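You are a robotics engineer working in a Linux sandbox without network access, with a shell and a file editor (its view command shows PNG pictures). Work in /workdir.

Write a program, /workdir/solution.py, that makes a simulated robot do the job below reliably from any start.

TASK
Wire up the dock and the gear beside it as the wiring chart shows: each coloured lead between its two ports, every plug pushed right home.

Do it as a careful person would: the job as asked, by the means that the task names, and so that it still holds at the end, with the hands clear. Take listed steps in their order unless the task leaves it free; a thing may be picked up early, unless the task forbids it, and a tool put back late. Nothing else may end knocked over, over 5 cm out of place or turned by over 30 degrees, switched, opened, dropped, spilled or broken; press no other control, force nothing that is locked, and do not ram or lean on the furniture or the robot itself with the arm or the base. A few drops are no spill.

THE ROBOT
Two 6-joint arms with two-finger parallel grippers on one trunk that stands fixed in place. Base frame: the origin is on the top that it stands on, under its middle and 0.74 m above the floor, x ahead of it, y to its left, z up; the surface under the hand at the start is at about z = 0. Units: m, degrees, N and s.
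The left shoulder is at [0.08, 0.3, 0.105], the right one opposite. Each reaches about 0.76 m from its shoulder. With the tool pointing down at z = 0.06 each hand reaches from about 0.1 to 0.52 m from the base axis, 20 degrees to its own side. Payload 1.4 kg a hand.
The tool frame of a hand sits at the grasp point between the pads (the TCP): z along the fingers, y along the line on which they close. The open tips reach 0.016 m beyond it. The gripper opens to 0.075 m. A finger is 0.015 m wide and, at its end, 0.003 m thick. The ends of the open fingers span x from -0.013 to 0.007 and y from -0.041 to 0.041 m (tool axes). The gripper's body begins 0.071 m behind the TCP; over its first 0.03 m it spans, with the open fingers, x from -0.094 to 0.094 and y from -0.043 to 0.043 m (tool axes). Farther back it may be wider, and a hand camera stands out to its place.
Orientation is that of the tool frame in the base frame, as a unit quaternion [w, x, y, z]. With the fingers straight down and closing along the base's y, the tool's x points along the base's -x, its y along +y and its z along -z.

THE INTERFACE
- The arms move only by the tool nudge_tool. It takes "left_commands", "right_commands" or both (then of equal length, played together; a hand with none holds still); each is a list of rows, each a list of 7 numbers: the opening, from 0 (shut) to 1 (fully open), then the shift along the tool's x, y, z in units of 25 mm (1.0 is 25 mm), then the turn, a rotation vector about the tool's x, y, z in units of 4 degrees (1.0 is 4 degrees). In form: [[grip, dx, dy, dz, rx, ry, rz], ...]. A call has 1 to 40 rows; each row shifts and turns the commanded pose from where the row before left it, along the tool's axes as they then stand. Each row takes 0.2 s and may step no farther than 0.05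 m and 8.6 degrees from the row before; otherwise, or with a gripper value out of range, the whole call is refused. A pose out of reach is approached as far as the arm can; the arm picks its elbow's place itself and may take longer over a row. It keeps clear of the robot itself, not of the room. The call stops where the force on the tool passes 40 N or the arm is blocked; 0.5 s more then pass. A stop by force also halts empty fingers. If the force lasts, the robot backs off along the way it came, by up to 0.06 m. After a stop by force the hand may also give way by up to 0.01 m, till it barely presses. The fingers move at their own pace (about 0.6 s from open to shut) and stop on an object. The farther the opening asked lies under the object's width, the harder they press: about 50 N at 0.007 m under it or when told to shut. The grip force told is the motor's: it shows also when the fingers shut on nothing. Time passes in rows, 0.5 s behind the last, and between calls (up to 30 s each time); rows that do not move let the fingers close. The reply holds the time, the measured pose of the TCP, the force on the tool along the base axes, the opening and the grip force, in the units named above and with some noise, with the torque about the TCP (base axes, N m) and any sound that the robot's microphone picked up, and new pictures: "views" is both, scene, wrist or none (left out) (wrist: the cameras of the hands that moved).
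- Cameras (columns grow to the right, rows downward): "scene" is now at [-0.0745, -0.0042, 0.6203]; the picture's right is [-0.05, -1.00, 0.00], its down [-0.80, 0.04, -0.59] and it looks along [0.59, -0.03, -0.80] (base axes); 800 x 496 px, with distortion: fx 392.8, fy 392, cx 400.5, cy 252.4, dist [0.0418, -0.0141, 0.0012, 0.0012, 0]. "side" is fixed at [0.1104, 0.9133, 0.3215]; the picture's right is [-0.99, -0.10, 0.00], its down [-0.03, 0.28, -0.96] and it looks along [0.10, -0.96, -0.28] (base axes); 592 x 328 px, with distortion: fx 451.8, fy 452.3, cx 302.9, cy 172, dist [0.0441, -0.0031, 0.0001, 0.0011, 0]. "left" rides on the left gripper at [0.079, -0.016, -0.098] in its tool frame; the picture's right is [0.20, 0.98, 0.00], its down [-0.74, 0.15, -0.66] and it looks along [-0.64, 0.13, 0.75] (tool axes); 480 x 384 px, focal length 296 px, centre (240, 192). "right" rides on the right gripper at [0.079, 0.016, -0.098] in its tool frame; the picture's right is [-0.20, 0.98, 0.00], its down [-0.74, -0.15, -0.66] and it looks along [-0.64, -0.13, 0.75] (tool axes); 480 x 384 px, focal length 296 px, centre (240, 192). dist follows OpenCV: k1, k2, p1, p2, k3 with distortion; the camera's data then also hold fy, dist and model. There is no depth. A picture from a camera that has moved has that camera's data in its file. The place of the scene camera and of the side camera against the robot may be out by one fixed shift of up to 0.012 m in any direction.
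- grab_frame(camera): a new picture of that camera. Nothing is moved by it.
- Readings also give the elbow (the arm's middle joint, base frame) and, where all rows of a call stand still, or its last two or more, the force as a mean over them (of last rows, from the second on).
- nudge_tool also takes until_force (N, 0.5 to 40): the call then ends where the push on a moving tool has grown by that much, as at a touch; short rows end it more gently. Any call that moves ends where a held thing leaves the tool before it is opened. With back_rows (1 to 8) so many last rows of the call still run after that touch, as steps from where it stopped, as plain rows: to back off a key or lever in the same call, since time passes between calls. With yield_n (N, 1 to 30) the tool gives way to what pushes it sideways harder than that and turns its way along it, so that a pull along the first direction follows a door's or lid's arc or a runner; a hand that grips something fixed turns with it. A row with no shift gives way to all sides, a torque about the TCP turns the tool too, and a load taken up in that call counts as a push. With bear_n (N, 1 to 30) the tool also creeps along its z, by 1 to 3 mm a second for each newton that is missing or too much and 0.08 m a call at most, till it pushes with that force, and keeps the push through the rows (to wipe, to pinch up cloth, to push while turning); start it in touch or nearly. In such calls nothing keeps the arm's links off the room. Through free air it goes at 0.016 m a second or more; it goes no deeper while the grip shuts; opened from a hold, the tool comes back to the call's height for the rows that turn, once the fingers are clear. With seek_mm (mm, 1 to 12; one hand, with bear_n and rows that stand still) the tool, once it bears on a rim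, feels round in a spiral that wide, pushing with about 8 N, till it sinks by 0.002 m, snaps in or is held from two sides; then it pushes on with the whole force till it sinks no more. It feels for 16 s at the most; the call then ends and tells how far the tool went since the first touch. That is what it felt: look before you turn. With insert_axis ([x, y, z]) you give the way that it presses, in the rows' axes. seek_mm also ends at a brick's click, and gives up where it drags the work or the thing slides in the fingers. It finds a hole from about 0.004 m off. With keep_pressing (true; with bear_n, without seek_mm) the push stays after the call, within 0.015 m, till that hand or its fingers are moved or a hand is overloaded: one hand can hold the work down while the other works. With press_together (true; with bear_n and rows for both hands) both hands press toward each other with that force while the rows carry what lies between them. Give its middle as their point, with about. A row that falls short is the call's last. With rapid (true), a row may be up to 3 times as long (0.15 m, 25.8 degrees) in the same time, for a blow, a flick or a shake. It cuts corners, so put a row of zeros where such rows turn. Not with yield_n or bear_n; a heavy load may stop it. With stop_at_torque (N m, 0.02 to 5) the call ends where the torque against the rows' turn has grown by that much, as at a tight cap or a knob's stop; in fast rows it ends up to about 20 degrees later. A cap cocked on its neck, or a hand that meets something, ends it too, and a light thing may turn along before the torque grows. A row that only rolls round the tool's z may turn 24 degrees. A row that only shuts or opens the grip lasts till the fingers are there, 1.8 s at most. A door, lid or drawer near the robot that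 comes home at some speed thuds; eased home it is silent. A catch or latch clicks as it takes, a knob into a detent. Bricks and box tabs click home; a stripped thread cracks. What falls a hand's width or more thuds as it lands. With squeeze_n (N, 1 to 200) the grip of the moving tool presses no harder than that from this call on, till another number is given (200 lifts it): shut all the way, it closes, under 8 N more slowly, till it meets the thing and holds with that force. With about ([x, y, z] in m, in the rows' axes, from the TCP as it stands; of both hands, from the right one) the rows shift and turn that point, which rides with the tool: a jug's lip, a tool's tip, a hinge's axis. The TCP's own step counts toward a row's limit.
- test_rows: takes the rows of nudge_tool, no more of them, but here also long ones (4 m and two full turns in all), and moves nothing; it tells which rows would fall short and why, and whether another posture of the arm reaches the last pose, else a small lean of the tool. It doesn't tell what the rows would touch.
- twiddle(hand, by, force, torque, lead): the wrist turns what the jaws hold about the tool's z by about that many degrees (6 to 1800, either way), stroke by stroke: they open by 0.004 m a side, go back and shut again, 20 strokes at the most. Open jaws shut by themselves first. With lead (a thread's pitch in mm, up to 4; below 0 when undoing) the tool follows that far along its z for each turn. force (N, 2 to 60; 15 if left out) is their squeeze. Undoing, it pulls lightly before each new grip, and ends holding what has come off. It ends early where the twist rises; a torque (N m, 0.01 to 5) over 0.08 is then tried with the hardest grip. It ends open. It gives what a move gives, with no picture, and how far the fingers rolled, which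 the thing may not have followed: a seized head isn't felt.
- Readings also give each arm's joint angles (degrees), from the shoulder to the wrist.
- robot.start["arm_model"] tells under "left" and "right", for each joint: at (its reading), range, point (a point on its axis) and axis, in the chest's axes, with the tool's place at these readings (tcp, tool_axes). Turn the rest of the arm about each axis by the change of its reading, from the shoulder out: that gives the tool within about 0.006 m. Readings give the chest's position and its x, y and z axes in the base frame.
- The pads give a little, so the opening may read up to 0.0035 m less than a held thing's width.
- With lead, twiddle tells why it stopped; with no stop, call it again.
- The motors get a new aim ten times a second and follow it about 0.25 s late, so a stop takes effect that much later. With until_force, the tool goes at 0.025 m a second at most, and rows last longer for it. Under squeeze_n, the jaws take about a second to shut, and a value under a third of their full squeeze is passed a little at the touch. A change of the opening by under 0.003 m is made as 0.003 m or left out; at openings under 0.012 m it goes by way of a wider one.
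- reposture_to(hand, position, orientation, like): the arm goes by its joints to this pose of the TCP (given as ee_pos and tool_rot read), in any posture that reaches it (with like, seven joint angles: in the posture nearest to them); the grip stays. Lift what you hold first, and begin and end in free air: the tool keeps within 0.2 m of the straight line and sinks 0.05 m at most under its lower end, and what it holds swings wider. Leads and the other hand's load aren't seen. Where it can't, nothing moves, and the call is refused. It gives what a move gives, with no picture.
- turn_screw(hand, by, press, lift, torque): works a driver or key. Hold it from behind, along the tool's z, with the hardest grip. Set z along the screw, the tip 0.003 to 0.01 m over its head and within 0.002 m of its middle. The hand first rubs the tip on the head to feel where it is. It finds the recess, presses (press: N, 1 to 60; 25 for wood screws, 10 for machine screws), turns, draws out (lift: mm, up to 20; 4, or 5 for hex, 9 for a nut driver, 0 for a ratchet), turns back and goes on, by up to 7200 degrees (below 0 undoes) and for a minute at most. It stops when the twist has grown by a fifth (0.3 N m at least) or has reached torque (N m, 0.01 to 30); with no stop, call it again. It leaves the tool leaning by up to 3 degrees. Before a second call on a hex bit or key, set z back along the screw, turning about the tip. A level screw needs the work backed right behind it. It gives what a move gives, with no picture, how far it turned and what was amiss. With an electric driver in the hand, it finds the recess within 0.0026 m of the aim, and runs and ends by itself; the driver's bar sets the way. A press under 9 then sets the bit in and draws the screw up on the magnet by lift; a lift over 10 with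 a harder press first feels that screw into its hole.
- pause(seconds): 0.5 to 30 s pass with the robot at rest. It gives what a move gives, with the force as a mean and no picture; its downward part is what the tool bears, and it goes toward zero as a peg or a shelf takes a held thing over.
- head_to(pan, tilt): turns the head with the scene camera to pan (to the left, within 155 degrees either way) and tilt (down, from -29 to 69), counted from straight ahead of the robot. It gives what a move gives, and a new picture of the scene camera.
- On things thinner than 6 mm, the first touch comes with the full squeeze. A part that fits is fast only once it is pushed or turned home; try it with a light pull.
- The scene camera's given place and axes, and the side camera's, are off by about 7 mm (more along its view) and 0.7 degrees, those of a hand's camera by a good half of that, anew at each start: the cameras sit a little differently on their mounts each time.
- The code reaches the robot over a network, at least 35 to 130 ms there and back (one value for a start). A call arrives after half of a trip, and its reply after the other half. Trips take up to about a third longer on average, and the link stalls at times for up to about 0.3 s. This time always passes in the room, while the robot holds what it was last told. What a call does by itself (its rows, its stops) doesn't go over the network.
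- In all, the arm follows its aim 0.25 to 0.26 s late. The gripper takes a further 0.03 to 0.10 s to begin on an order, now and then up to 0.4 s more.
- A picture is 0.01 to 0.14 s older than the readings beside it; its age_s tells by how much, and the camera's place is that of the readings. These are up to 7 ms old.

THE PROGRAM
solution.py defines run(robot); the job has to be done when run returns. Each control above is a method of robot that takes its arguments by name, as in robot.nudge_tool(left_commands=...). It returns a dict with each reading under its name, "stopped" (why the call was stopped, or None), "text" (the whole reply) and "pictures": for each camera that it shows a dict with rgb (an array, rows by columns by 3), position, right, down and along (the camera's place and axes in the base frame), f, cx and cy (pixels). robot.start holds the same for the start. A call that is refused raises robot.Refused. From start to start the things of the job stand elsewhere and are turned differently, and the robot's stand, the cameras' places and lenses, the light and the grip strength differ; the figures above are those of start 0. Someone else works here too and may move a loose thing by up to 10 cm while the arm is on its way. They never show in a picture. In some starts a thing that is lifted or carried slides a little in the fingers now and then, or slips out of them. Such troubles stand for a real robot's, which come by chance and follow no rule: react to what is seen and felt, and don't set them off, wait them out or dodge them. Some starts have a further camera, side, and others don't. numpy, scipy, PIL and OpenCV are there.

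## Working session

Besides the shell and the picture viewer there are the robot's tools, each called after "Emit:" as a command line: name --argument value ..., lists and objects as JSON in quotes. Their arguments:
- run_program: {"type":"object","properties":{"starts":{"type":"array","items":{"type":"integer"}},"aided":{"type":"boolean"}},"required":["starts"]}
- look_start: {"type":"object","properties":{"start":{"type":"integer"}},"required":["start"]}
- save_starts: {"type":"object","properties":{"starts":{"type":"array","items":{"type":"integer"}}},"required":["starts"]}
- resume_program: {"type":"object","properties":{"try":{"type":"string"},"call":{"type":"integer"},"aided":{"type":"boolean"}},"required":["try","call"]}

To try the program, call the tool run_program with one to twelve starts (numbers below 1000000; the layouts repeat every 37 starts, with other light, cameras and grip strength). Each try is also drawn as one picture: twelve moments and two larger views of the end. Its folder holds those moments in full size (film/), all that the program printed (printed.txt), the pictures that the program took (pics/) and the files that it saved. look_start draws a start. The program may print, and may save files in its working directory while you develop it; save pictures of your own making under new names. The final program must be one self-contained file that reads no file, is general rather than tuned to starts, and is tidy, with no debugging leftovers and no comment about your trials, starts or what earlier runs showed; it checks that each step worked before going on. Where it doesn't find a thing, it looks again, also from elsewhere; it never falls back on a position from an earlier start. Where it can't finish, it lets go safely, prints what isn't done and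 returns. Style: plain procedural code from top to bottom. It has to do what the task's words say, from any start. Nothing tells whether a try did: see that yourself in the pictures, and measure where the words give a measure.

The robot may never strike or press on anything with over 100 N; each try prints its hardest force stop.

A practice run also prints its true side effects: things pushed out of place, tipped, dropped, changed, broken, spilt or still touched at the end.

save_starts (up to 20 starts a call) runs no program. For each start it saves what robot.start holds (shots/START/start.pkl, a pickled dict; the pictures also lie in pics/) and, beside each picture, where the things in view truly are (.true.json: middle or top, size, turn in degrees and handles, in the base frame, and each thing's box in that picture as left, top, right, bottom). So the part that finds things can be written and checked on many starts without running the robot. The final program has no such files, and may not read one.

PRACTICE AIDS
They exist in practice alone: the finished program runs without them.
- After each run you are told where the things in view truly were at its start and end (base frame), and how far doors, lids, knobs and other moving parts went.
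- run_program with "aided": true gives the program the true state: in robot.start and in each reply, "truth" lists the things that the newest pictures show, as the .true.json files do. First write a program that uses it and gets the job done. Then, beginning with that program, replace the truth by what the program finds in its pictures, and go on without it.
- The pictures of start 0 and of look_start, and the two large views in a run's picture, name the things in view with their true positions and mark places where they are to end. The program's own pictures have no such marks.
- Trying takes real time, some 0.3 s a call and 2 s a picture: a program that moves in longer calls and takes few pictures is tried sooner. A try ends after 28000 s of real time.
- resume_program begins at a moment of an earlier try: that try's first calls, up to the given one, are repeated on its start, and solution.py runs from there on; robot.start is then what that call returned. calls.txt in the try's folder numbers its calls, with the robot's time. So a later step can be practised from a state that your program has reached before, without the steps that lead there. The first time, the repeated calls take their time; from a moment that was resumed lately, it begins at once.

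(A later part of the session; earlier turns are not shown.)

```bash
cd /workdir; ./mkfinal; mkdir -p old/src_075; cp src/*.py old/src_075/; python3 -m pyflakes solution.py 2>&1 | head; wc -l solution.py; grep -c "dbg\|pickle" solution.py
```

```text
python3.13: No module named pyflakes
1998 solution.py
0
```

Emit:
run_program --starts '[291,258,259,260,261,262,263,264,265,266,267,268]'

```text
start 291: the program ran to its end; ended at 997 s after 789 calls; force stops 0; side effects: none; picture: runs/075_start291/film.png
truly, at the start (base frame, m): green lead middle [0.289, 0.469, 0.003]; green plug middle [0.336, 0.614, 0.006], turned -37.0 degrees; green plug middle [0.372, 0.576, 0.006], turned -37.0 degrees; blue lead middle [0.205, 0.312, 0.003]; blue plug middle [0.164, 0.453, 0.006], turned 6.0 degrees; red lead middle [0.359, 0.121, 0.003]; red plug middle [0.383, 0.265, 0.006], turned -16.0 degrees; red plug middle [0.429, 0.241, 0.006], turned -15.0 degrees; yellow lead middle [0.343, 0.138, 0.005]; yellow plug middle [0.254, 0.261, 0.007], turned 20.0 degrees; yellow plug middle [0.317, 0.274, 0.007], turned 31.0 degrees; black lead middle [0.143, -0.092, 0.003]; black plug middle [0.129, 0.054, 0.007], turned -4.0 degrees; black plug middle [0.18, 0.042, 0.007], turned -4.0 degrees; purple lead middle [0.363, -0.202, 0.003]; purple plug middle [0.372, -0.055, 0.007], turned -13.0 degrees
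truly, at the end (base frame, m): green lead middle [0.327, 0.418, 0.014]; green plug middle [0.458, 0.545, 0.03], turned -90.0 degrees; green plug middle [0.458, 0.315, 0.03], turned -90.0 degrees; blue lead middle [0.32, 0.337, 0.012]; blue plug middle [0.455, 0.425, 0.03], turned -90.0 degrees; blue plug middle [0.455, 0.265, 0.03], turned -90.0 degrees; red lead middle [0.359, 0.071, 0.015]; red plug middle [0.455, 0.215, 0.03], turned -89.0 degrees; red plug middle [0.455, 0.033, 0.03], turned -90.0 degrees; yellow lead middle [0.353, 0.053, 0.015]; yellow plug middle [0.458, 0.165, 0.03], turned -90.0 degrees; yellow plug middle [0.457, -0.052, 0.03], turned -91.0 degrees; black lead middle [0.344, -0.051, 0.015]; black plug middle [0.456, 0.115, 0.03], turned -90.0 degrees; black plug middle [0.456, -0.196, 0.03], turned -90.0 degrees; purple lead middle [0.319, -0.184, 0.012]

start 258: the program ran to its end; ended at 923 s after 682 calls; force stops 0; side effects: none; picture: runs/075_start258/film.png
truly, at the start (base frame, m): green lead middle [0.396, 0.305, 0.006]; green plug middle [0.428, 0.431, 0.006], turned -1.0 degrees; green plug middle [0.48, 0.422, 0.006], turned -2.0 degrees; blue lead middle [0.381, 0.189, 0.003]; blue plug middle [0.351, 0.333, 0.006], turned 2.0 degrees; blue plug middle [0.403, 0.326, 0.006], turned 2.0 degrees; red lead middle [0.351, -0.097, 0.003]; red plug middle [0.385, 0.046, 0.006], turned -23.0 degrees; red plug middle [0.429, 0.018, 0.006], turned -23.0 degrees; yellow lead middle [0.213, -0.069, 0.003]; yellow plug middle [0.195, 0.082, 0.007], turned -14.0 degrees; yellow plug middle [0.243, 0.061, 0.007], turned -14.0 degrees; black lead middle [0.176, -0.331, 0.003]; black plug middle [0.154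, -0.186, 0.007], turned -1.0 degrees; black plug middle [0.206, -0.195, 0.007], turned -1.0 degrees; purple lead middle [0.278, -0.353, 0.003]
truly, at the end (base frame, m): green lead middle [0.342, 0.214, 0.013]; green plug middle [0.458, 0.345, 0.03], turned -90.0 degrees; green plug middle [0.458, 0.115, 0.03], turned -90.0 degrees; blue lead middle [0.334, 0.153, 0.013]; blue plug middle [0.455, 0.225, 0.03], turned -90.0 degrees; blue plug middle [0.455, 0.065, 0.029], turned -91.0 degrees; red lead middle [0.324, -0.083, 0.011]; red plug middle [0.455, 0.015, 0.03], turned -90.0 degrees; red plug middle [0.455, -0.167, 0.03], turned -90.0 degrees; yellow lead middle [0.326, -0.158, 0.014]; yellow plug middle [0.458, -0.035, 0.03], turned -90.0 degrees; yellow plug middle [0.458, -0.252, 0.03], turned -90.0 degrees; black lead middle [0.342, -0.247, 0.014]; black plug middle [0.456, -0.085, 0.03], turned -90.0 degrees; black plug middle [0.456, -0.396, 0.03], turned -90.0 degrees; purple lead middle [0.319, -0.385, 0.012]

start 259: the program ran to its end; ended at 826 s after 558 calls; force stops 0; side effects: none; picture: runs/075_start259/film.png
truly, at the start (base frame, m): green lead middle [0.418, 0.267, 0.003]; green plug middle [0.342, 0.387, 0.006], turned 33.0 degrees; green plug middle [0.39, 0.409, 0.006], turned 33.0 degrees; blue lead middle [0.259, 0.239, 0.003]; blue plug middle [0.212, 0.378, 0.006], turned 9.0 degrees; blue plug middle [0.265, 0.378, 0.006], turned 9.0 degrees; red lead middle [0.388, -0.039, 0.003]; red plug middle [0.404, 0.066, 0.006], turned 24.0 degrees; red plug middle [0.455, 0.08, 0.006], turned 24.0 degrees; yellow lead middle [0.232, -0.033, 0.003]; yellow plug middle [0.203, 0.113, 0.007], turned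 1.0 degrees; yellow plug middle [0.255, 0.106, 0.007], turned 1.0 degrees; black lead middle [0.309, -0.342, 0.004]; black plug middle [0.233, -0.213, 0.007], turned 18.0 degrees; black plug middle [0.288, -0.207, 0.007], turned 24.0 degrees; purple lead middle [0.337, -0.264, 0.003]
truly, at the end (base frame, m): green lead middle [0.345, 0.308, 0.013]; green plug middle [0.458, 0.445, 0.03], turned -90.0 degrees; green plug middle [0.458, 0.215, 0.03], turned -90.0 degrees; blue lead middle [0.331, 0.221, 0.013]; blue plug middle [0.455, 0.325, 0.03], turned -90.0 degrees; blue plug middle [0.455, 0.165, 0.03], turned -90.0 degrees; red lead middle [0.33, 0.05, 0.012]; red plug middle [0.455, 0.115, 0.03], turned -90.0 degrees; red plug middle [0.455, -0.067, 0.03], turned -90.0 degrees; yellow lead middle [0.325, -0.047, 0.012]; yellow plug middle [0.458, 0.065, 0.03], turned -90.0 degrees; yellow plug middle [0.458, -0.152, 0.03], turned -90.0 degrees; black lead middle [0.339, -0.14, 0.015]; black plug middle [0.456, 0.015, 0.03], turned -90.0 degrees; black plug middle [0.456, -0.296, 0.03], turned -90.0 degrees; purple lead middle [0.32, -0.29, 0.011]

start 260: the program ran to its end; ended at 2236 s after 2005 calls; force stops 0; side effects: none; picture: runs/075_start260/film.png
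truly, at the start (base frame, m): green lead middle [0.266, 0.15, 0.003]; green plug middle [0.212, 0.289, 0.006], turned 11.0 degrees; green plug middle [0.265, 0.292, 0.006], turned 11.0 degrees; blue lead middle [0.369, 0.146, 0.003]; blue plug middle [0.312, 0.28, 0.006], turned 14.0 degrees; blue plug middle [0.364, 0.285, 0.006], turned 14.0 degrees; red lead middle [0.363, -0.157, 0.003]; red plug middle [0.286, -0.041, 0.006], turned 34.0 degrees; red plug middle [0.334, -0.019, 0.006], turned 34.0 degrees; yellow lead middle [0.261, -0.132, 0.003]; yellow plug middle [0.168, -0.015, 0.007], turned 29.0 degrees; yellow plug middle [0.217, 0.003, 0.007], turned 29.0 degrees; black lead middle [0.287, -0.477, 0.003]; black plug middle [0.26, -0.333, 0.007], turned 0.0 degrees; black plug middle [0.312, -0.34, 0.007], turned 1.0 degrees; purple lead middle [0.215, -0.387, 0.003]
truly, at the end (base frame, m): green lead middle [0.276, 0.225, 0.013]; green plug middle [0.408, 0.345, 0.03], turned -90.0 degrees; green plug middle [0.408, 0.115, 0.03], turned -90.0 degrees; blue lead middle [0.271, 0.144, 0.012]; blue plug middle [0.405, 0.225, 0.03], turned -90.0 degrees; blue plug middle [0.405, 0.065, 0.03], turned -90.0 degrees; red lead middle [0.274, -0.083, 0.014]; red plug middle [0.405, 0.015, 0.031], turned -90.0 degrees; red plug middle [0.405, -0.167, 0.029], turned -91.0 degrees; yellow lead middle [0.319, -0.1, 0.031]; yellow plug middle [0.408, -0.252, 0.03], turned -90.0 degrees; yellow plug middle [0.408, -0.035, 0.03], turned 90.0 degrees; black lead middle [0.289, -0.243, 0.012]; black plug middle [0.406, -0.085, 0.03], turned -90.0 degrees; black plug middle [0.405, -0.395, 0.03], turned -93.0 degrees; purple lead middle [0.27, -0.375, 0.01]

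start 261: the program ran to its end; ended at 985 s after 743 calls; force stops 0; side effects: none; picture: runs/075_start261/film.png
truly, at the start (base frame, m): green lead middle [0.409, 0.386, 0.003]; green plug middle [0.335, 0.515, 0.006], turned 20.0 degrees; green plug middle [0.386, 0.525, 0.006], turned 20.0 degrees; blue lead middle [0.201, 0.297, 0.003]; blue plug middle [0.183, 0.443, 0.006], turned -3.0 degrees; blue plug middle [0.234, 0.432, 0.006], turned -3.0 degrees; red lead middle [0.411, 0.022, 0.003]; red plug middle [0.346, 0.149, 0.006], turned 25.0 degrees; red plug middle [0.397, 0.164, 0.006], turned 25.0 degrees; yellow lead middle [0.195, -0.085, 0.003]; yellow plug middle [0.211, 0.063, 0.007], turned -16.0 degrees; yellow plug middle [0.258, 0.041, 0.007], turned -16.0 degrees; black lead middle [0.192, -0.262, 0.003]; black plug middle [0.229, -0.12, 0.007], turned -25.0 degrees; black plug middle [0.273, -0.148, 0.007], turned -25.0 degrees; purple lead middle [0.325, -0.311, 0.003]
truly, at the end (base frame, m): green lead middle [0.398, 0.311, 0.013]; green plug middle [0.458, 0.445, 0.03], turned -90.0 degrees; green plug middle [0.458, 0.215, 0.03], turned -90.0 degrees; blue lead middle [0.325, 0.227, 0.012]; blue plug middle [0.455, 0.325, 0.03], turned -90.0 degrees; blue plug middle [0.455, 0.165, 0.03], turned -90.0 degrees; red lead middle [0.34, 0.023, 0.018]; red plug middle [0.455, -0.067, 0.03], turned -91.0 degrees; red plug middle [0.455, 0.115, 0.03], turned -90.0 degrees; yellow lead middle [0.325, -0.042, 0.014]; yellow plug middle [0.457, 0.065, 0.03], turned -90.0 degrees; yellow plug middle [0.457, -0.151, 0.03], turned -93.0 degrees; black lead middle [0.339, -0.143, 0.013]; black plug middle [0.455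, 0.014, 0.03], turned -87.0 degrees; black plug middle [0.456, -0.296, 0.03], turned -91.0 degrees; purple lead middle [0.319, -0.284, 0.012]

start 262: the program ran to its end; ended at 1086 s after 839 calls; force stops 0; side effects: none; picture: runs/075_start262/film.png
truly, at the start (base frame, m): green lead middle [0.385, 0.005, 0.003]; green plug middle [0.369, 0.124, 0.006], turned 30.0 degrees; green plug middle [0.418, 0.144, 0.006], turned 30.0 degrees; blue lead middle [0.289, 0.261, 0.003]; blue plug middle [0.353, 0.394, 0.006], turned -35.0 degrees; blue plug middle [0.39, 0.357, 0.006], turned -35.0 degrees; red lead middle [0.391, -0.224, 0.003]; red plug middle [0.393, -0.098, 0.006], turned 15.0 degrees; red plug middle [0.445, -0.092, 0.006], turned 15.0 degrees; yellow lead middle [0.176, -0.288, 0.003]; yellow plug middle [0.196, -0.141, 0.007], turned -18.0 degrees; yellow plug middle [0.243, -0.164, 0.007], turned -18.0 degrees; black lead middle [0.185, -0.455, 0.003]; black plug middle [0.221, -0.312, 0.007], turned -24.0 degrees; black plug middle [0.266, -0.341, 0.007], turned -24.0 degrees; purple lead middle [0.389, -0.458, 0.003]
truly, at the end (base frame, m): green lead middle [0.326, 0.126, 0.012]; green plug middle [0.458, 0.245, 0.03], turned -90.0 degrees; green plug middle [0.458, 0.015, 0.03], turned -90.0 degrees; blue lead middle [0.329, 0.074, 0.027]; blue plug middle [0.456, 0.125, 0.03], turned -90.0 degrees; blue plug middle [0.456, -0.035, 0.03], turned -90.0 degrees; red lead middle [0.325, -0.156, 0.011]; red plug middle [0.455, -0.085, 0.03], turned -90.0 degrees; red plug middle [0.455, -0.267, 0.03], turned -90.0 degrees; yellow lead middle [0.343, -0.243, 0.015]; yellow plug middle [0.458, -0.352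, 0.03], turned -90.0 degrees; yellow plug middle [0.457, -0.135, 0.03], turned -90.0 degrees; black lead middle [0.339, -0.343, 0.013]; black plug middle [0.456, -0.185, 0.03], turned -90.0 degrees; black plug middle [0.456, -0.496, 0.03], turned -90.0 degrees; purple lead middle [0.319, -0.48, 0.011]

start 263: the program ran to its end; ended at 853 s after 622 calls; force stops 0; side effects: none; picture: runs/075_start263/film.png
truly, at the start (base frame, m): green lead middle [0.405, 0.282, 0.003]; green plug middle [0.333, 0.413, 0.006], turned 19.0 degrees; green plug middle [0.385, 0.422, 0.006], turned 19.0 degrees; blue lead middle [0.243, 0.172, 0.003]; blue plug middle [0.236, 0.318, 0.006], turned -7.0 degrees; blue plug middle [0.286, 0.304, 0.006], turned -7.0 degrees; red lead middle [0.4, -0.177, 0.003]; red plug middle [0.326, -0.055, 0.006], turned 24.0 degrees; red plug middle [0.377, -0.041, 0.006], turned 24.0 degrees; yellow lead middle [0.387, -0.051, 0.003]; yellow plug middle [0.305, 0.073, 0.007], turned 23.0 degrees; yellow plug middle [0.356, 0.086, 0.007], turned 23.0 degrees; black lead middle [0.28, -0.288, 0.003]; black plug middle [0.255, -0.143, 0.007], turned 0.0 degrees; black plug middle [0.307, -0.151, 0.007], turned 0.0 degrees; purple lead middle [0.423, -0.363, 0.003]
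truly, at the end (base frame, m): green lead middle [0.329, 0.225, 0.012]; green plug middle [0.458, 0.345, 0.03], turned -90.0 degrees; green plug middle [0.458, 0.115, 0.03], turned -90.0 degrees; blue lead middle [0.322, 0.129, 0.011]; blue plug middle [0.455, 0.224, 0.03], turned -88.0 degrees; blue plug middle [0.455, 0.065, 0.03], turned -90.0 degrees; red lead middle [0.345, -0.118, 0.014]; red plug middle [0.455, 0.015, 0.03], turned -90.0 degrees; red plug middle [0.455, -0.167, 0.03], turned -90.0 degrees; yellow lead middle [0.379, -0.12, 0.017]; yellow plug middle [0.458, -0.035, 0.03], turned -90.0 degrees; yellow plug middle [0.458, -0.252, 0.03], turned -90.0 degrees; black lead middle [0.339, -0.242, 0.016]; black plug middle [0.456, -0.085, 0.03], turned -90.0 degrees; black plug middle [0.456, -0.396, 0.03], turned -90.0 degrees; purple lead middle [0.32, -0.361, 0.011]

start 264: the program ran to its end; ended at 900 s after 679 calls; force stops 0; side effects: none; picture: runs/075_start264/film.png
truly, at the start (base frame, m): green lead middle [0.415, 0.372, 0.003]; green plug middle [0.444, 0.504, 0.006], turned -3.0 degrees; green plug middle [0.495, 0.493, 0.006], turned -3.0 degrees; blue lead middle [0.22, 0.174, 0.003]; blue plug middle [0.206, 0.32, 0.006], turned -4.0 degrees; blue plug middle [0.257, 0.308, 0.006], turned -4.0 degrees; red lead middle [0.32, -0.06, 0.004]; red plug middle [0.379, 0.07, 0.006], turned -28.0 degrees; red plug middle [0.415, 0.043, 0.006], turned -35.0 degrees; yellow lead middle [0.288, -0.014, 0.004]; yellow plug middle [0.27, 0.134, 0.007], turned -2.0 degrees; yellow plug middle [0.321, 0.123, 0.007], turned -6.0 degrees; black lead middle [0.241, -0.333, 0.003]; black plug middle [0.244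, -0.186, 0.007], turned -11.0 degrees; black plug middle [0.294, -0.204, 0.007], turned -11.0 degrees; purple lead middle [0.355, -0.329, 0.003]
truly, at the end (base frame, m): green lead middle [0.34, 0.287, 0.02]; green plug middle [0.458, 0.165, 0.03], turned -33.0 degrees; green plug middle [0.458, 0.395, 0.03], turned -90.0 degrees; blue lead middle [0.32, 0.196, 0.011]; blue plug middle [0.455, 0.275, 0.03], turned -90.0 degrees; blue plug middle [0.455, 0.115, 0.03], turned -90.0 degrees; red lead middle [0.329, -0.058, 0.011]; red plug middle [0.455, 0.065, 0.03], turned -90.0 degrees; red plug middle [0.455, -0.117, 0.03], turned -90.0 degrees; yellow lead middle [0.326, -0.089, 0.014]; yellow plug middle [0.458, 0.015, 0.03], turned -90.0 degrees; yellow plug middle [0.458, -0.202, 0.03], turned -90.0 degrees; black lead middle [0.341, -0.194, 0.013]; black plug middle [0.456, -0.035, 0.03], turned -90.0 degrees; black plug middle [0.456, -0.346, 0.03], turned -90.0 degrees; purple lead middle [0.319, -0.336, 0.012]

start 265: the program ran to its end; ended at 736 s after 509 calls; force stops 0; side effects: none; picture: runs/075_start265/film.png
truly, at the start (base frame, m): green lead middle [0.424, 0.275, 0.003]; green plug middle [0.361, 0.404, 0.006], turned 26.0 degrees; green plug middle [0.412, 0.419, 0.006], turned 26.0 degrees; blue lead middle [0.31, 0.387, 0.003]; blue plug middle [0.299, 0.533, 0.006], turned -5.0 degrees; blue plug middle [0.35, 0.52, 0.006], turned -5.0 degrees; red lead middle [0.294, -0.002, 0.004]; red plug middle [0.361, 0.131, 0.006], turned -33.0 degrees; red plug middle [0.393, 0.089, 0.006], turned -35.0 degrees; yellow lead middle [0.231, 0.015, 0.004]; yellow plug middle [0.184, 0.156, 0.007], turned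 9.0 degrees; yellow plug middle [0.237, 0.155, 0.007], turned 8.0 degrees; black lead middle [0.286, -0.266, 0.004]; black plug middle [0.209, -0.139, 0.007], turned 18.0 degrees; black plug middle [0.262, -0.13, 0.007], turned 20.0 degrees; purple lead middle [0.249, -0.238, 0.004]
truly, at the end (base frame, m): green lead middle [0.353, 0.302, 0.011]; green plug middle [0.458, 0.445, 0.03], turned -90.0 degrees; green plug middle [0.458, 0.215, 0.03], turned -90.0 degrees; blue lead middle [0.333, 0.222, 0.012]; blue plug middle [0.455, 0.325, 0.03], turned -90.0 degrees; blue plug middle [0.455, 0.165, 0.03], turned -90.0 degrees; red lead middle [0.383, -0.039, 0.024]; red plug middle [0.455, 0.115, 0.03], turned -89.0 degrees; red plug middle [0.455, -0.067, 0.03], turned -90.0 degrees; yellow lead middle [0.325, -0.045, 0.013]; yellow plug middle [0.458, 0.065, 0.03], turned -90.0 degrees; yellow plug middle [0.458, -0.152, 0.03], turned -90.0 degrees; black lead middle [0.344, -0.16, 0.012]; black plug middle [0.456, 0.015, 0.03], turned -90.0 degrees; black plug middle [0.456, -0.296, 0.03], turned -90.0 degrees; purple lead middle [0.328, -0.242, 0.013]

start 266: the program ran to its end; ended at 3948 s after 2403 calls; force stops 1, the hardest at 40 N; side effects: none; picture: runs/075_start266/film.png
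truly, at the start (base frame, m): green lead middle [0.418, 0.015, 0.003]; green plug middle [0.381, 0.16, 0.006], turned 4.0 degrees; green plug middle [0.434, 0.156, 0.006], turned 4.0 degrees; blue lead middle [0.137, 0.02, 0.003]; blue plug middle [0.102, 0.163, 0.006], turned 4.0 degrees; blue plug middle [0.154, 0.158, 0.006], turned 4.0 degrees; red lead middle [0.279, -0.169, 0.003]; red plug middle [0.329, -0.031, 0.006], turned -30.0 degrees; red plug middle [0.37, -0.064, 0.006], turned -30.0 degrees; yellow lead middle [0.277, -0.283, 0.005]; yellow plug middle [0.237, -0.141, 0.007], turned 5.0 degrees; yellow plug middle [0.29, -0.142, 0.007], turned 6.0 degrees; black lead middle [0.234, -0.369, 0.003]; black plug middle [0.136, -0.258, 0.007], turned 33.0 degrees; black plug middle [0.185, -0.241, 0.007], turned 29.0 degrees; purple lead middle [0.425, -0.46, 0.003]
truly, at the end (base frame, m): green lead middle [0.327, 0.126, 0.012]; green plug middle [0.458, 0.245, 0.03], turned -90.0 degrees; green plug middle [0.458, 0.015, 0.03], turned -90.0 degrees; blue lead middle [0.32, 0.038, 0.013]; blue plug middle [0.456, 0.125, 0.03], turned -90.0 degrees; blue plug middle [0.455, -0.035, 0.03], turned -90.0 degrees; red lead middle [0.322, -0.182, 0.012]; red plug middle [0.455, -0.085, 0.03], turned -90.0 degrees; red plug middle [0.455, -0.267, 0.03], turned -90.0 degrees; yellow lead middle [0.347, -0.294, 0.013]; yellow plug middle [0.457, -0.135, 0.03], turned -89.0 degrees; yellow plug middle [0.457, -0.352, 0.03], turned -89.0 degrees; black lead middle [0.271, -0.413, 0.008]; black plug middle [0.118, -0.261, 0.007], turned 33.0 degrees; black plug middle [0.456, -0.495, 0.03], turned -92.0 degrees; purple lead middle [0.32, -0.47, 0.011]
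Not done: the black lead is not in the DC port of the dock

start 267: the program ran to its end; ended at 1257 s after 1015 calls; force stops 3, the hardest at 43 N; side effects: none; picture: runs/075_start267/film.png
truly, at the start (base frame, m): green lead middle [0.354, -0.075, 0.003]; green plug middle [0.343, 0.068, 0.006], turned -6.0 degrees; green plug middle [0.394, 0.055, 0.006], turned -6.0 degrees; blue lead middle [0.134, 0.004, 0.003]; blue plug middle [0.139, 0.15, 0.006], turned -12.0 degrees; blue plug middle [0.189, 0.131, 0.006], turned -12.0 degrees; red lead middle [0.36, -0.324, 0.003]; red plug middle [0.329, -0.184, 0.006], turned 9.0 degrees; red plug middle [0.382, -0.184, 0.006], turned 9.0 degrees; yellow lead middle [0.222, -0.371, 0.003]; yellow plug middle [0.212, -0.219, 0.007], turned -27.0 degrees; yellow plug middle [0.255, -0.249, 0.007], turned -27.0 degrees; black lead middle [0.184, -0.497, 0.003]; black plug middle [0.174, -0.358, 0.007], turned 15.0 degrees; purple lead middle [0.428, -0.533, 0.003]; purple plug middle [0.412, -0.386, 0.007], turned -4.0 degrees
truly, at the end (base frame, m): green lead middle [0.327, 0.024, 0.012]; green plug middle [0.458, 0.145, 0.03], turned -89.0 degrees; green plug middle [0.458, -0.085, 0.03], turned -90.0 degrees; blue lead middle [0.32, -0.062, 0.013]; blue plug middle [0.456, 0.025, 0.03], turned -90.0 degrees; blue plug middle [0.455, -0.135, 0.03], turned -90.0 degrees; red lead middle [0.322, -0.274, 0.012]; red plug middle [0.455, -0.185, 0.03], turned -90.0 degrees; red plug middle [0.455, -0.367, 0.03], turned -90.0 degrees; yellow lead middle [0.41, -0.398, 0.02]; yellow plug middle [0.458, -0.452, 0.03], turned -90.0 degrees; yellow plug middle [0.458, -0.235, 0.03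], turned -90.0 degrees; black lead middle [0.339, -0.443, 0.016]; black plug middle [0.456, -0.285, 0.03], turned -90.0 degrees; black plug middle [0.456, -0.596, 0.03], turned -90.0 degrees; purple lead middle [0.321, -0.591, 0.011]

start 268: the program ran to its end; ended at 811 s after 569 calls; force stops 0; side effects: none; picture: runs/075_start268/film.png
truly, at the start (base frame, m): green lead middle [0.357, 0.145, 0.003]; green plug middle [0.358, 0.264, 0.006], turned 15.0 degrees; green plug middle [0.41, 0.27, 0.006], turned 15.0 degrees; blue lead middle [0.231, 0.329, 0.003]; blue plug middle [0.287, 0.464, 0.006], turned -33.0 degrees; blue plug middle [0.327, 0.43, 0.006], turned -33.0 degrees; red lead middle [0.421, -0.085, 0.003]; red plug middle [0.352, 0.036, 0.006], turned 31.0 degrees; red plug middle [0.4, 0.056, 0.006], turned 31.0 degrees; yellow lead middle [0.258, -0.167, 0.003]; yellow plug middle [0.21, -0.026, 0.007], turned 9.0 degrees; yellow plug middle [0.263, -0.026, 0.007], turned 9.0 degrees; black lead middle [0.239, -0.349, 0.003]; black plug middle [0.155, -0.229, 0.007], turned 25.0 degrees; black plug middle [0.205, -0.214, 0.007], turned 25.0 degrees; purple lead middle [0.426, -0.408, 0.003]
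truly, at the end (base frame, m): green lead middle [0.343, 0.252, 0.012]; green plug middle [0.458, 0.345, 0.03], turned -90.0 degrees; green plug middle [0.458, 0.115, 0.03], turned -90.0 degrees; blue lead middle [0.32, 0.138, 0.012]; blue plug middle [0.456, 0.225, 0.03], turned -90.0 degrees; blue plug middle [0.456, 0.065, 0.03], turned -90.0 degrees; red lead middle [0.397, -0.107, 0.013]; red plug middle [0.455, 0.015, 0.03], turned -90.0 degrees; red plug middle [0.455, -0.167, 0.03], turned -91.0 degrees; yellow lead middle [0.334, -0.163, 0.015]; yellow plug middle [0.457, -0.035, 0.03], turned -90.0 degrees; yellow plug middle [0.458, -0.252, 0.03], turned -90.0 degrees; black lead middle [0.339, -0.243, 0.012]; black plug middle [0.455, -0.085, 0.029], turned -90.0 degrees; black plug middle [0.456, -0.396, 0.03], turned -90.0 degrees; purple lead middle [0.319, -0.377, 0.011]
```

View /workdir/runs/075_start266/film.png

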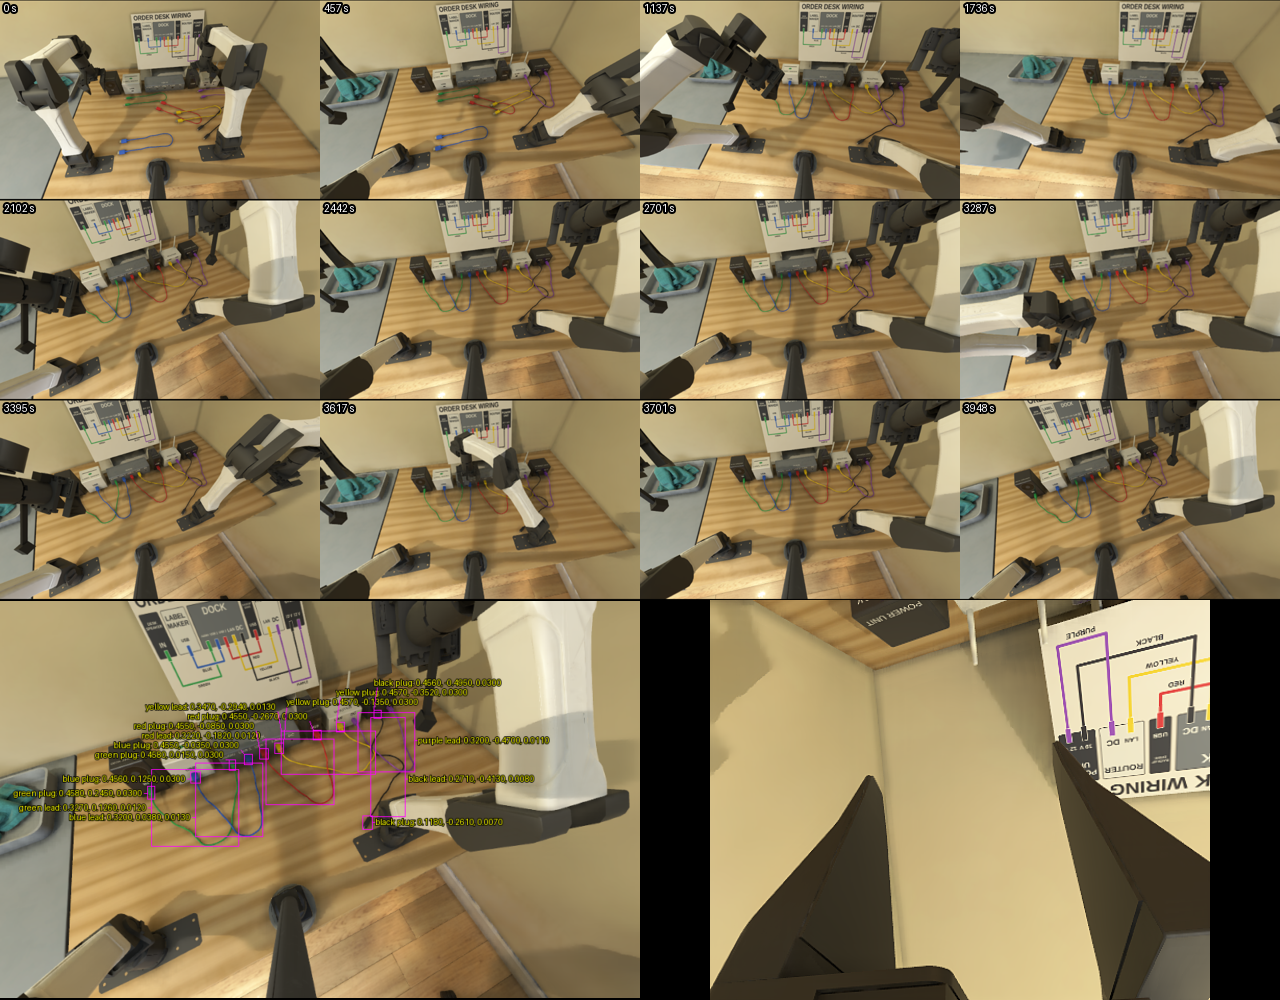

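```bash
cd /workdir; ls runs/075_start266/pics | wc -l; ls runs/075_start266/pics | sort -n | tail -60 | tr '\n' ' '; cat src/m_take.py
```

```text
1406
2421_left.json 2421_left.png 2422_left.json 2422_left.png 2423_left.json 2423_left.png 2427_right.json 2427_right.png 2428_right.json 2428_right.png 2429_right.json 2429_right.png 2430_right.json 2430_right.png 2431_right.json 2431_right.png 2432_right.json 2432_right.png 2433_right.json 2433_right.png 2434_right.json 2434_right.png 2435_right.json 2435_right.png 2436_right.json 2436_right.png 2439_right.json 2439_right.png 2442_left.json 2442_left.png 2444_left.json 2444_left.png 2446_left.json 2446_left.png 2449_right.json 2449_right.png 2452_left.json 2452_left.png 2453_left.json 2453_left.png 2454_left.json 2454_left.png 2457_right.json 2457_right.png 2458_right.json 2458_right.png 2459_right.json 2459_right.png 2461_right.json 2461_right.png 2462_right.json 2462_right.png 2463_right.json 2463_right.png 2464_right.json 2464_right.png 2465_right.json 2465_right.png 2466_right.json 2466_right.png 

# ---------------------------------------------------------------- taking and moving loose plugs

def hand_view(hand, centre, reach):
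    pic, C = S['pic'][hand], camera(hand)
    hidden = finger_mask(hand) | solid_mask(pic, C, [HANDS[hand == 'left']])
    return make_view(pic, C, hidden, centre[:2] - reach, centre[:2] + reach, .001)


def in_sight(eye, place):
    """True if no device stands between the eye and this place."""
    ray = np.linspace(eye, place, 30)[:22, None]
    return not ((ray > BOXES[:, :3] - .006) & (ray < BOXES[:, 3:] + .006)).all(2).any()


def look_at(hand, place, yaw, variant=0, lift=0.):
    """Takes a picture of this place of the desk from close above, if possible along the heading yaw."""
    bearing = heading(place - S['arm'][hand]['points'][0])
    yaw, lift = bearing + np.clip(wrap(yaw - bearing), -95, 95), max(lift, .016 if S['home'] and place[0] > -.15 else 0)
    turns = np.roll([yaw, (yaw + bearing) / 2, bearing, 0, bearing + 50, bearing - 50], -variant).tolist()
    stances = ((10, .02, .05), (0, .01, .05), (15, .05, .07), (25, .075, .075), (-15, -.01, .065), (40, .11, .085))
    for aside in (0, .04, .08):
        for (tilt, ahead, z), turn in product(stances, turns + [bearing + 90, bearing - 90] * (aside > 0)):
            aim = apply(frame([place[0], place[1], z + lift], about(2, bearing)), [aside, 0, 0])
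            T = frame(aim, about(2, turn)) @ frame([-ahead, 0, 0], tool_rot(0, tilt))
            C = T @ S['mount'][hand]
            u, v = project(S['pic'][hand], C, place)[0]
            shown = in_sight(C[:3, 3], place) and (not aside or 50 < u < 430 and 40 < v < 200)
            if shown and travel(hand, reachable(hand, T, OPEN, .013), OPEN, look=True):
                return hand_view(hand, place, .12 + lift)
    return None


def look_closely(hand, plug):
    """The plug as the hand's camera shows it from close by, or None if it isn't there."""
    least = .4 if plug.get('sure', 0) > .7 else .5
    for variant in (0, 1, 2):
        place = middle(plug['P'])
        view = look_at(hand, place, heading(plug['P'][:, 0]), variant)
        found = find_plugs(view, plug['colour']) if view else []
        if found:
            plug = {**plug, **max(found, key=lambda seen: min(seen['sure'], .7) - 6 * np.linalg.norm(middle(seen['P']) - place))}
            if np.linalg.norm(middle(plug['P']) - place) < .035 and plug['sure'] > least:
                return plug
        elif variant:
            break
    S['absent'].append((plug['colour'], place))
    return None


def let_go(hand, width, rise=.03):
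    """Opens the fingers to this width and lifts them off."""
    S['load'].pop(hand, None)
    follow(hand, [], width, hold=3)
    slide(hand, over(tool(hand), rise))


def shut_at(hand, T):
    """Comes the last bit down to T, eases off if the fingertips lean on the desk, and shuts them; gives the width of what they hold."""
    creep(hand, T, hold=1)
    if force(hand)[2] > 15:
        follow(hand, [(S['aim'][hand] + S['q'][hand]) / 2])
    follow(hand, [], 0, hold=5)
    return opening(hand)


def take(hand, T, width):
    """Comes down to T with the fingers open to this width and shuts them; gives the width of what they hold."""
    if not travel(hand, joints_for(hand, over(T)), width, hold=1):
        return None
    return shut_at(hand, T if slide(hand, over(T, .006), hold=2, step=.012) else tool(hand))


def fits(width, size):
    return width is not None and -.0023 < width - size < .0006


def fast_ends(colour):
    """Where the lead's cord leaves a plug that is in."""
    return [np.array([-.04, PORTS[port][3]]) for port in S['home'].intersection(S['wiring'][colour])]


def bare_places(colour, view, near, beside_own=False, reach=.28):
    """Bare spots of the desk within the reach of the lead's cord, from the nearest on."""
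    spots = bare_spots(view, .022, colour if beside_own else None)
    spots = spots[(spots[:, 0] < -.08) & (spots[:, 0] > -.33) & (spots[:, 1] < .5)]
    spots = spots[cdist(spots, [S['arm'][hand]['points'][0, :2] for hand in HANDS]).min(1) > .18]
    for end in fast_ends(colour):
        spots = spots[np.linalg.norm(spots - end, axis=1) < reach]
    while len(spots):
        spot = spots[np.argmin(np.linalg.norm(spots - near[:2], axis=1))]
        spots = spots[np.linalg.norm(spots - spot, axis=1) > .03]
        yield spot


def put_away(hand, port, view):
    """Lays down the plug meant for this port if the hand still holds it, in the open if it can get there, and notes where to look for it."""
    colour = colour_of(port)
    ends = np.r_[FINGER[0], apply(S['load'][hand], [[.012, 0, -.003], [0, 0, -.007], [-.028, 0, -.007]])]
    R = tool_rot(heading(tool(hand)[:, 1]) - 90, 38)
    if opening(hand) > .001:
        for spot in islice(bare_places(colour, view, np.array([-.17, tool(hand)[1, 3]])), 30):
            T = frame([*spot, .002 - (ends @ R[2]).min()], R)
            if can_grip(hand, T, .025) and travel(hand, joints_for(hand, over(T))):
                slide(hand, T, until_force=15)
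                break
        else:
            slide(hand, shifted(tool(hand), dz=.012 - apply(tool(hand), ends)[:, 2].min()), until_force=15)
    P = tool(hand) @ S['load'][hand]
    S['laid'] = dict(colour=colour, ports=[port], P=lying(middle(P), heading(P[:, 0]), plug_size(colour)))
    let_go(hand, .028)


def carry(hand, P, T, width, goal):
    """Grips the plug at T and sets it on the desk at goal, still held; true if that worked."""
    held, there = take(hand, T, width), goal @ inv(P) @ T
    if held is not None and held > .008:
        S['load'][hand] = inv(T) @ P
        if slide(hand, over(T, .025)) and travel(hand, joints_for(hand, over(there, .025))):
            return slide(hand, there, hold=1, until_force=25) and opening(hand) > .008
        slide(hand, shifted(tool(hand), dz=T[2, 3] + .002 - tool(hand)[2, 3]))
    return False


def regrip_plan(hand, plug, view, crossed, crowded):
    """A grip from above, a better pose for the plug on the desk, and the direct plan from there; None if there are none."""
    colour, P, size = plug['colour'], plug['P'], plug_size(plug['colour'])
    grips = [(T, width) for T, width in islice(lifting_grips(hand, P, size, .005 if crowded else .0012), 8) if T[:3, 1] @ P[:3, 1] > 0]
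    if grips and any(serves(hand, port) for port in plug['ports']):
        spots = list(islice(bare_places(colour, view, apply(P, [.06, 0, 0]) if crossed else middle(P), True), 25))
        for spot in [middle(P)] * int(P[0, 3] < -.06 and not crossed and not crowded) + spots:
            for angle in sorted(range(-90, 91, 18), key=lambda angle: abs(wrap(angle - heading(P[:, 0])))):
                goal = lying(spot, angle, size)
                for plan in direct_plans(plug, goal, [hand]):
                    for T, width in grips:
                        if can_grip(hand, goal @ inv(P) @ T, width):
                            return T, width, goal, plan
    return None


def take_in_two_grips(hand, plug, T, width, goal, plan):
    """Moves the plug to goal, and changes the grip there with the fingers loosely round it, since its cord would swing it back."""
    if not carry(hand, plug['P'], T, width, goal):
        return None
    follow(hand, [], opening(hand) + .004, hold=2)
    slide(hand, shifted(plan['T'], dz=.002), hold=2)
    return shut_at(hand, plan['T'])


def better_poses(plug, view, tries):
    """Poses nearer to the plug's port, each with the pose halfway there and the pose that it must be possible to take it from.
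    They turn it the way that uncurls its cord: right ahead, or only a little if the cord swings it back; any way round as a last resort.
    A plug that its twisted cord holds on edge goes to either side of its mate in turn, where the cord takes another shape."""
    colour, place, size = plug['colour'], middle(plug['P'])[:2], plug_size(plug['colour'])
    port = min(plug['ports'], key=lambda port: abs(PORTS[port][3] - place[1]))
    side = 45 if port == S['wiring'][colour][0] else -45
    start = wrap(heading(plug['P'][:, 0]) - side) + side
    ahead, little = sorted(range(-90, 91, 30), key=abs), start - np.sign(start) * np.array([40, 20, 0])
    near = np.array([-.17, PORTS[port][3]])
    for end in fast_ends(colour) if abs(roll_of(plug['P'])) > 50 else ():
        near = end + [-.08, (.06, -.06, .16, -.16)[tries % 4]]
    for angles, uncurl in [(ahead, True), (little, True)][::(-1) ** tries] + [(ahead, False)]:
        for spot, angle in product(islice(bare_places(colour, view, near, reach=.38), tries // 2, 80), angles):
            goal = lying(spot, angle, size)
            if all(np.linalg.norm(apply(goal, [-.094, 0, 0])[:2] - end) < .31 for end in fast_ends(colour)):
                halfway = lying((place + spot) / 2, (start + angle) / 2, size) if uncurl else goal
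                yield goal, halfway, goal if angles is ahead else lying(spot, start, size)


def pass_on(hand, plug, view, tries):
    """Lays the plug where a hand that serves its port can take it; gives its new pose, or None. One that stands on edge is tipped over."""
    size, roll = plug_size(plug['colour']), abs(roll_of(plug['P']))
    P = lying(middle(plug['P']), heading(plug['P'][:, 0]), size)
    tip_over = frame([0, 0, .008], about(0, 45 * (-1) ** (tries + tries // 4))) if roll > 50 else np.eye(4)
    grips = list(islice(lifting_grips(hand, P, size), 6))
    for goal, halfway, settled in better_poses(plug, view, tries) if grips else ():
        for T, width in grips:
            if joints_for(hand, over(halfway @ inv(P) @ T)) is not None and can_grip(hand, goal @ tip_over @ inv(P) @ T, width):
                if min(steps_needed(other, plug, settled) for other in HANDS) > (settled is not goal):
                    break
                done = carry(hand, P, T, width, goal @ tip_over)
                let_go(hand, width)
                return goal if done else None
    return None


def pinches(hand, plug, behind):
    """Grips on a free stretch of the cord, if possible this far behind the body's front, with that piece's pose and distance from the plug's middle."""
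    cord, marks, colour = plug['cord'], plug['marks'], plug['colour']
    zone = np.array([(x, y, 0) for x in np.arange(-.021, -.006, .002) for y in np.arange(-.01, .0101, .002)])
    others, options = [other for other in COLOURS if other != colour], []
    for n in range(1, len(cord) - 1):
        piece = lying(cord[n], heading(cord[n - 1] - cord[n + 1]), CORD)
        alike = covered(plug['view'], apply(piece, zone), [colour]) * (abs(zone[:, 1]) > .005)
        beside, above = (covered(plug['view'], apply(piece, zone + [0, 0, z]), others) for z in (0, .014))
        if marks[n - 1:n + 1].min() > .2 and np.maximum(beside, alike).mean() < .08:
            awkward = 300 * max(0, cord[n, 0] + .03) - 12 * min(marks[n], .5) + 30 * (.046 + .008 * n < behind) + 10 * (above.mean() > .08)
            options.append((n + awkward, n, piece))
    for _, n, piece in sorted(options):
        for T, width in islice(lifting_grips(hand, piece, CORD, -.001), 3):
            yield T, width, piece, .032 + .008 * n


def pinch_cord(hand, T, width):
    """Shuts the fingertips on the cord at T, pressed to the desk the more the hand leans; true if they hold it."""
    for deeper in .005 * abs(T[2, 1]) + np.array([0, .003]):
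        held = take(hand, shifted(T, dz=-deeper), width)
        if held is None or held > .0012:
            return held is not None
        let_go(hand, width)
    return False


def drag_ways(hand, plug, view, crossed_at):
    """Pinches with a shift that draws the plug to a bare spot and leaves the cord slack, and whether that shift crosses another lead.
    Those that don't cross one and that pull along the cord come first."""
    colour, place, ways = plug['colour'], middle(plug['P'])[:2], []
    spots = islice(bare_places(colour, view, apply(plug['P'], [-.08 - crossed_at, 0, 0]), True), 40)
    spots = [spot for spot in spots if np.linalg.norm(spot - place) > .045]
    for (n, (T, width, piece, trail)), (m, spot) in product(enumerate(islice(pinches(hand, plug, crossed_at + .014), 18)), enumerate(spots)):
        pinch, slack = middle(piece)[:2], plug.get('length', CORD_LENGTH) - trail
        shift = spot + (spot - place) * trail / np.linalg.norm(spot - place) - pinch
        if all(np.linalg.norm(pinch + shift - end) <= max(slack, np.linalg.norm(pinch - end)) for end in fast_ends(colour)):
            path = np.c_[pinch + np.linspace(0, 1, 120)[:, None] * shift, np.full(120, .004)]
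            snags = bool(covered(view, path, [other for other in COLOURS if other != colour]).max() > .5)
            bend = abs(wrap(heading(shift) - heading(-piece[:, 0])))
            ways.append((2 * n + m + 60 * snags + max(0, bend - 70) / 2, T, width, shift, snags, lying(spot, heading(place - spot), plug_size(colour))))
    return [way[1:] for way in sorted(ways, key=lambda way: way[0])]


def drag_cord(hand, plug, view, crossed_at=0, must=True):
    """Pinches the cord behind the plug and draws the plug out into the open; gives where the plug should then lie, or None.
    It passes over other leads only if it must."""
    for T, width, shift, snags, goal in drag_ways(hand, plug, view, crossed_at):
        there, lift = shifted(T, *shift), .025 if snags else .01
        if (must or not snags) and can_grip(hand, there, width) and reachable(hand, over(shifted(T, *shift / 2), lift), width, .001) is not None:
            done = pinch_cord(hand, T, width) and slide(hand, over(T, lift)) and slide(hand, over(there, lift), step=.015)
            let_go(hand, .02)
            return goal if done else plug['P']
    return None
```

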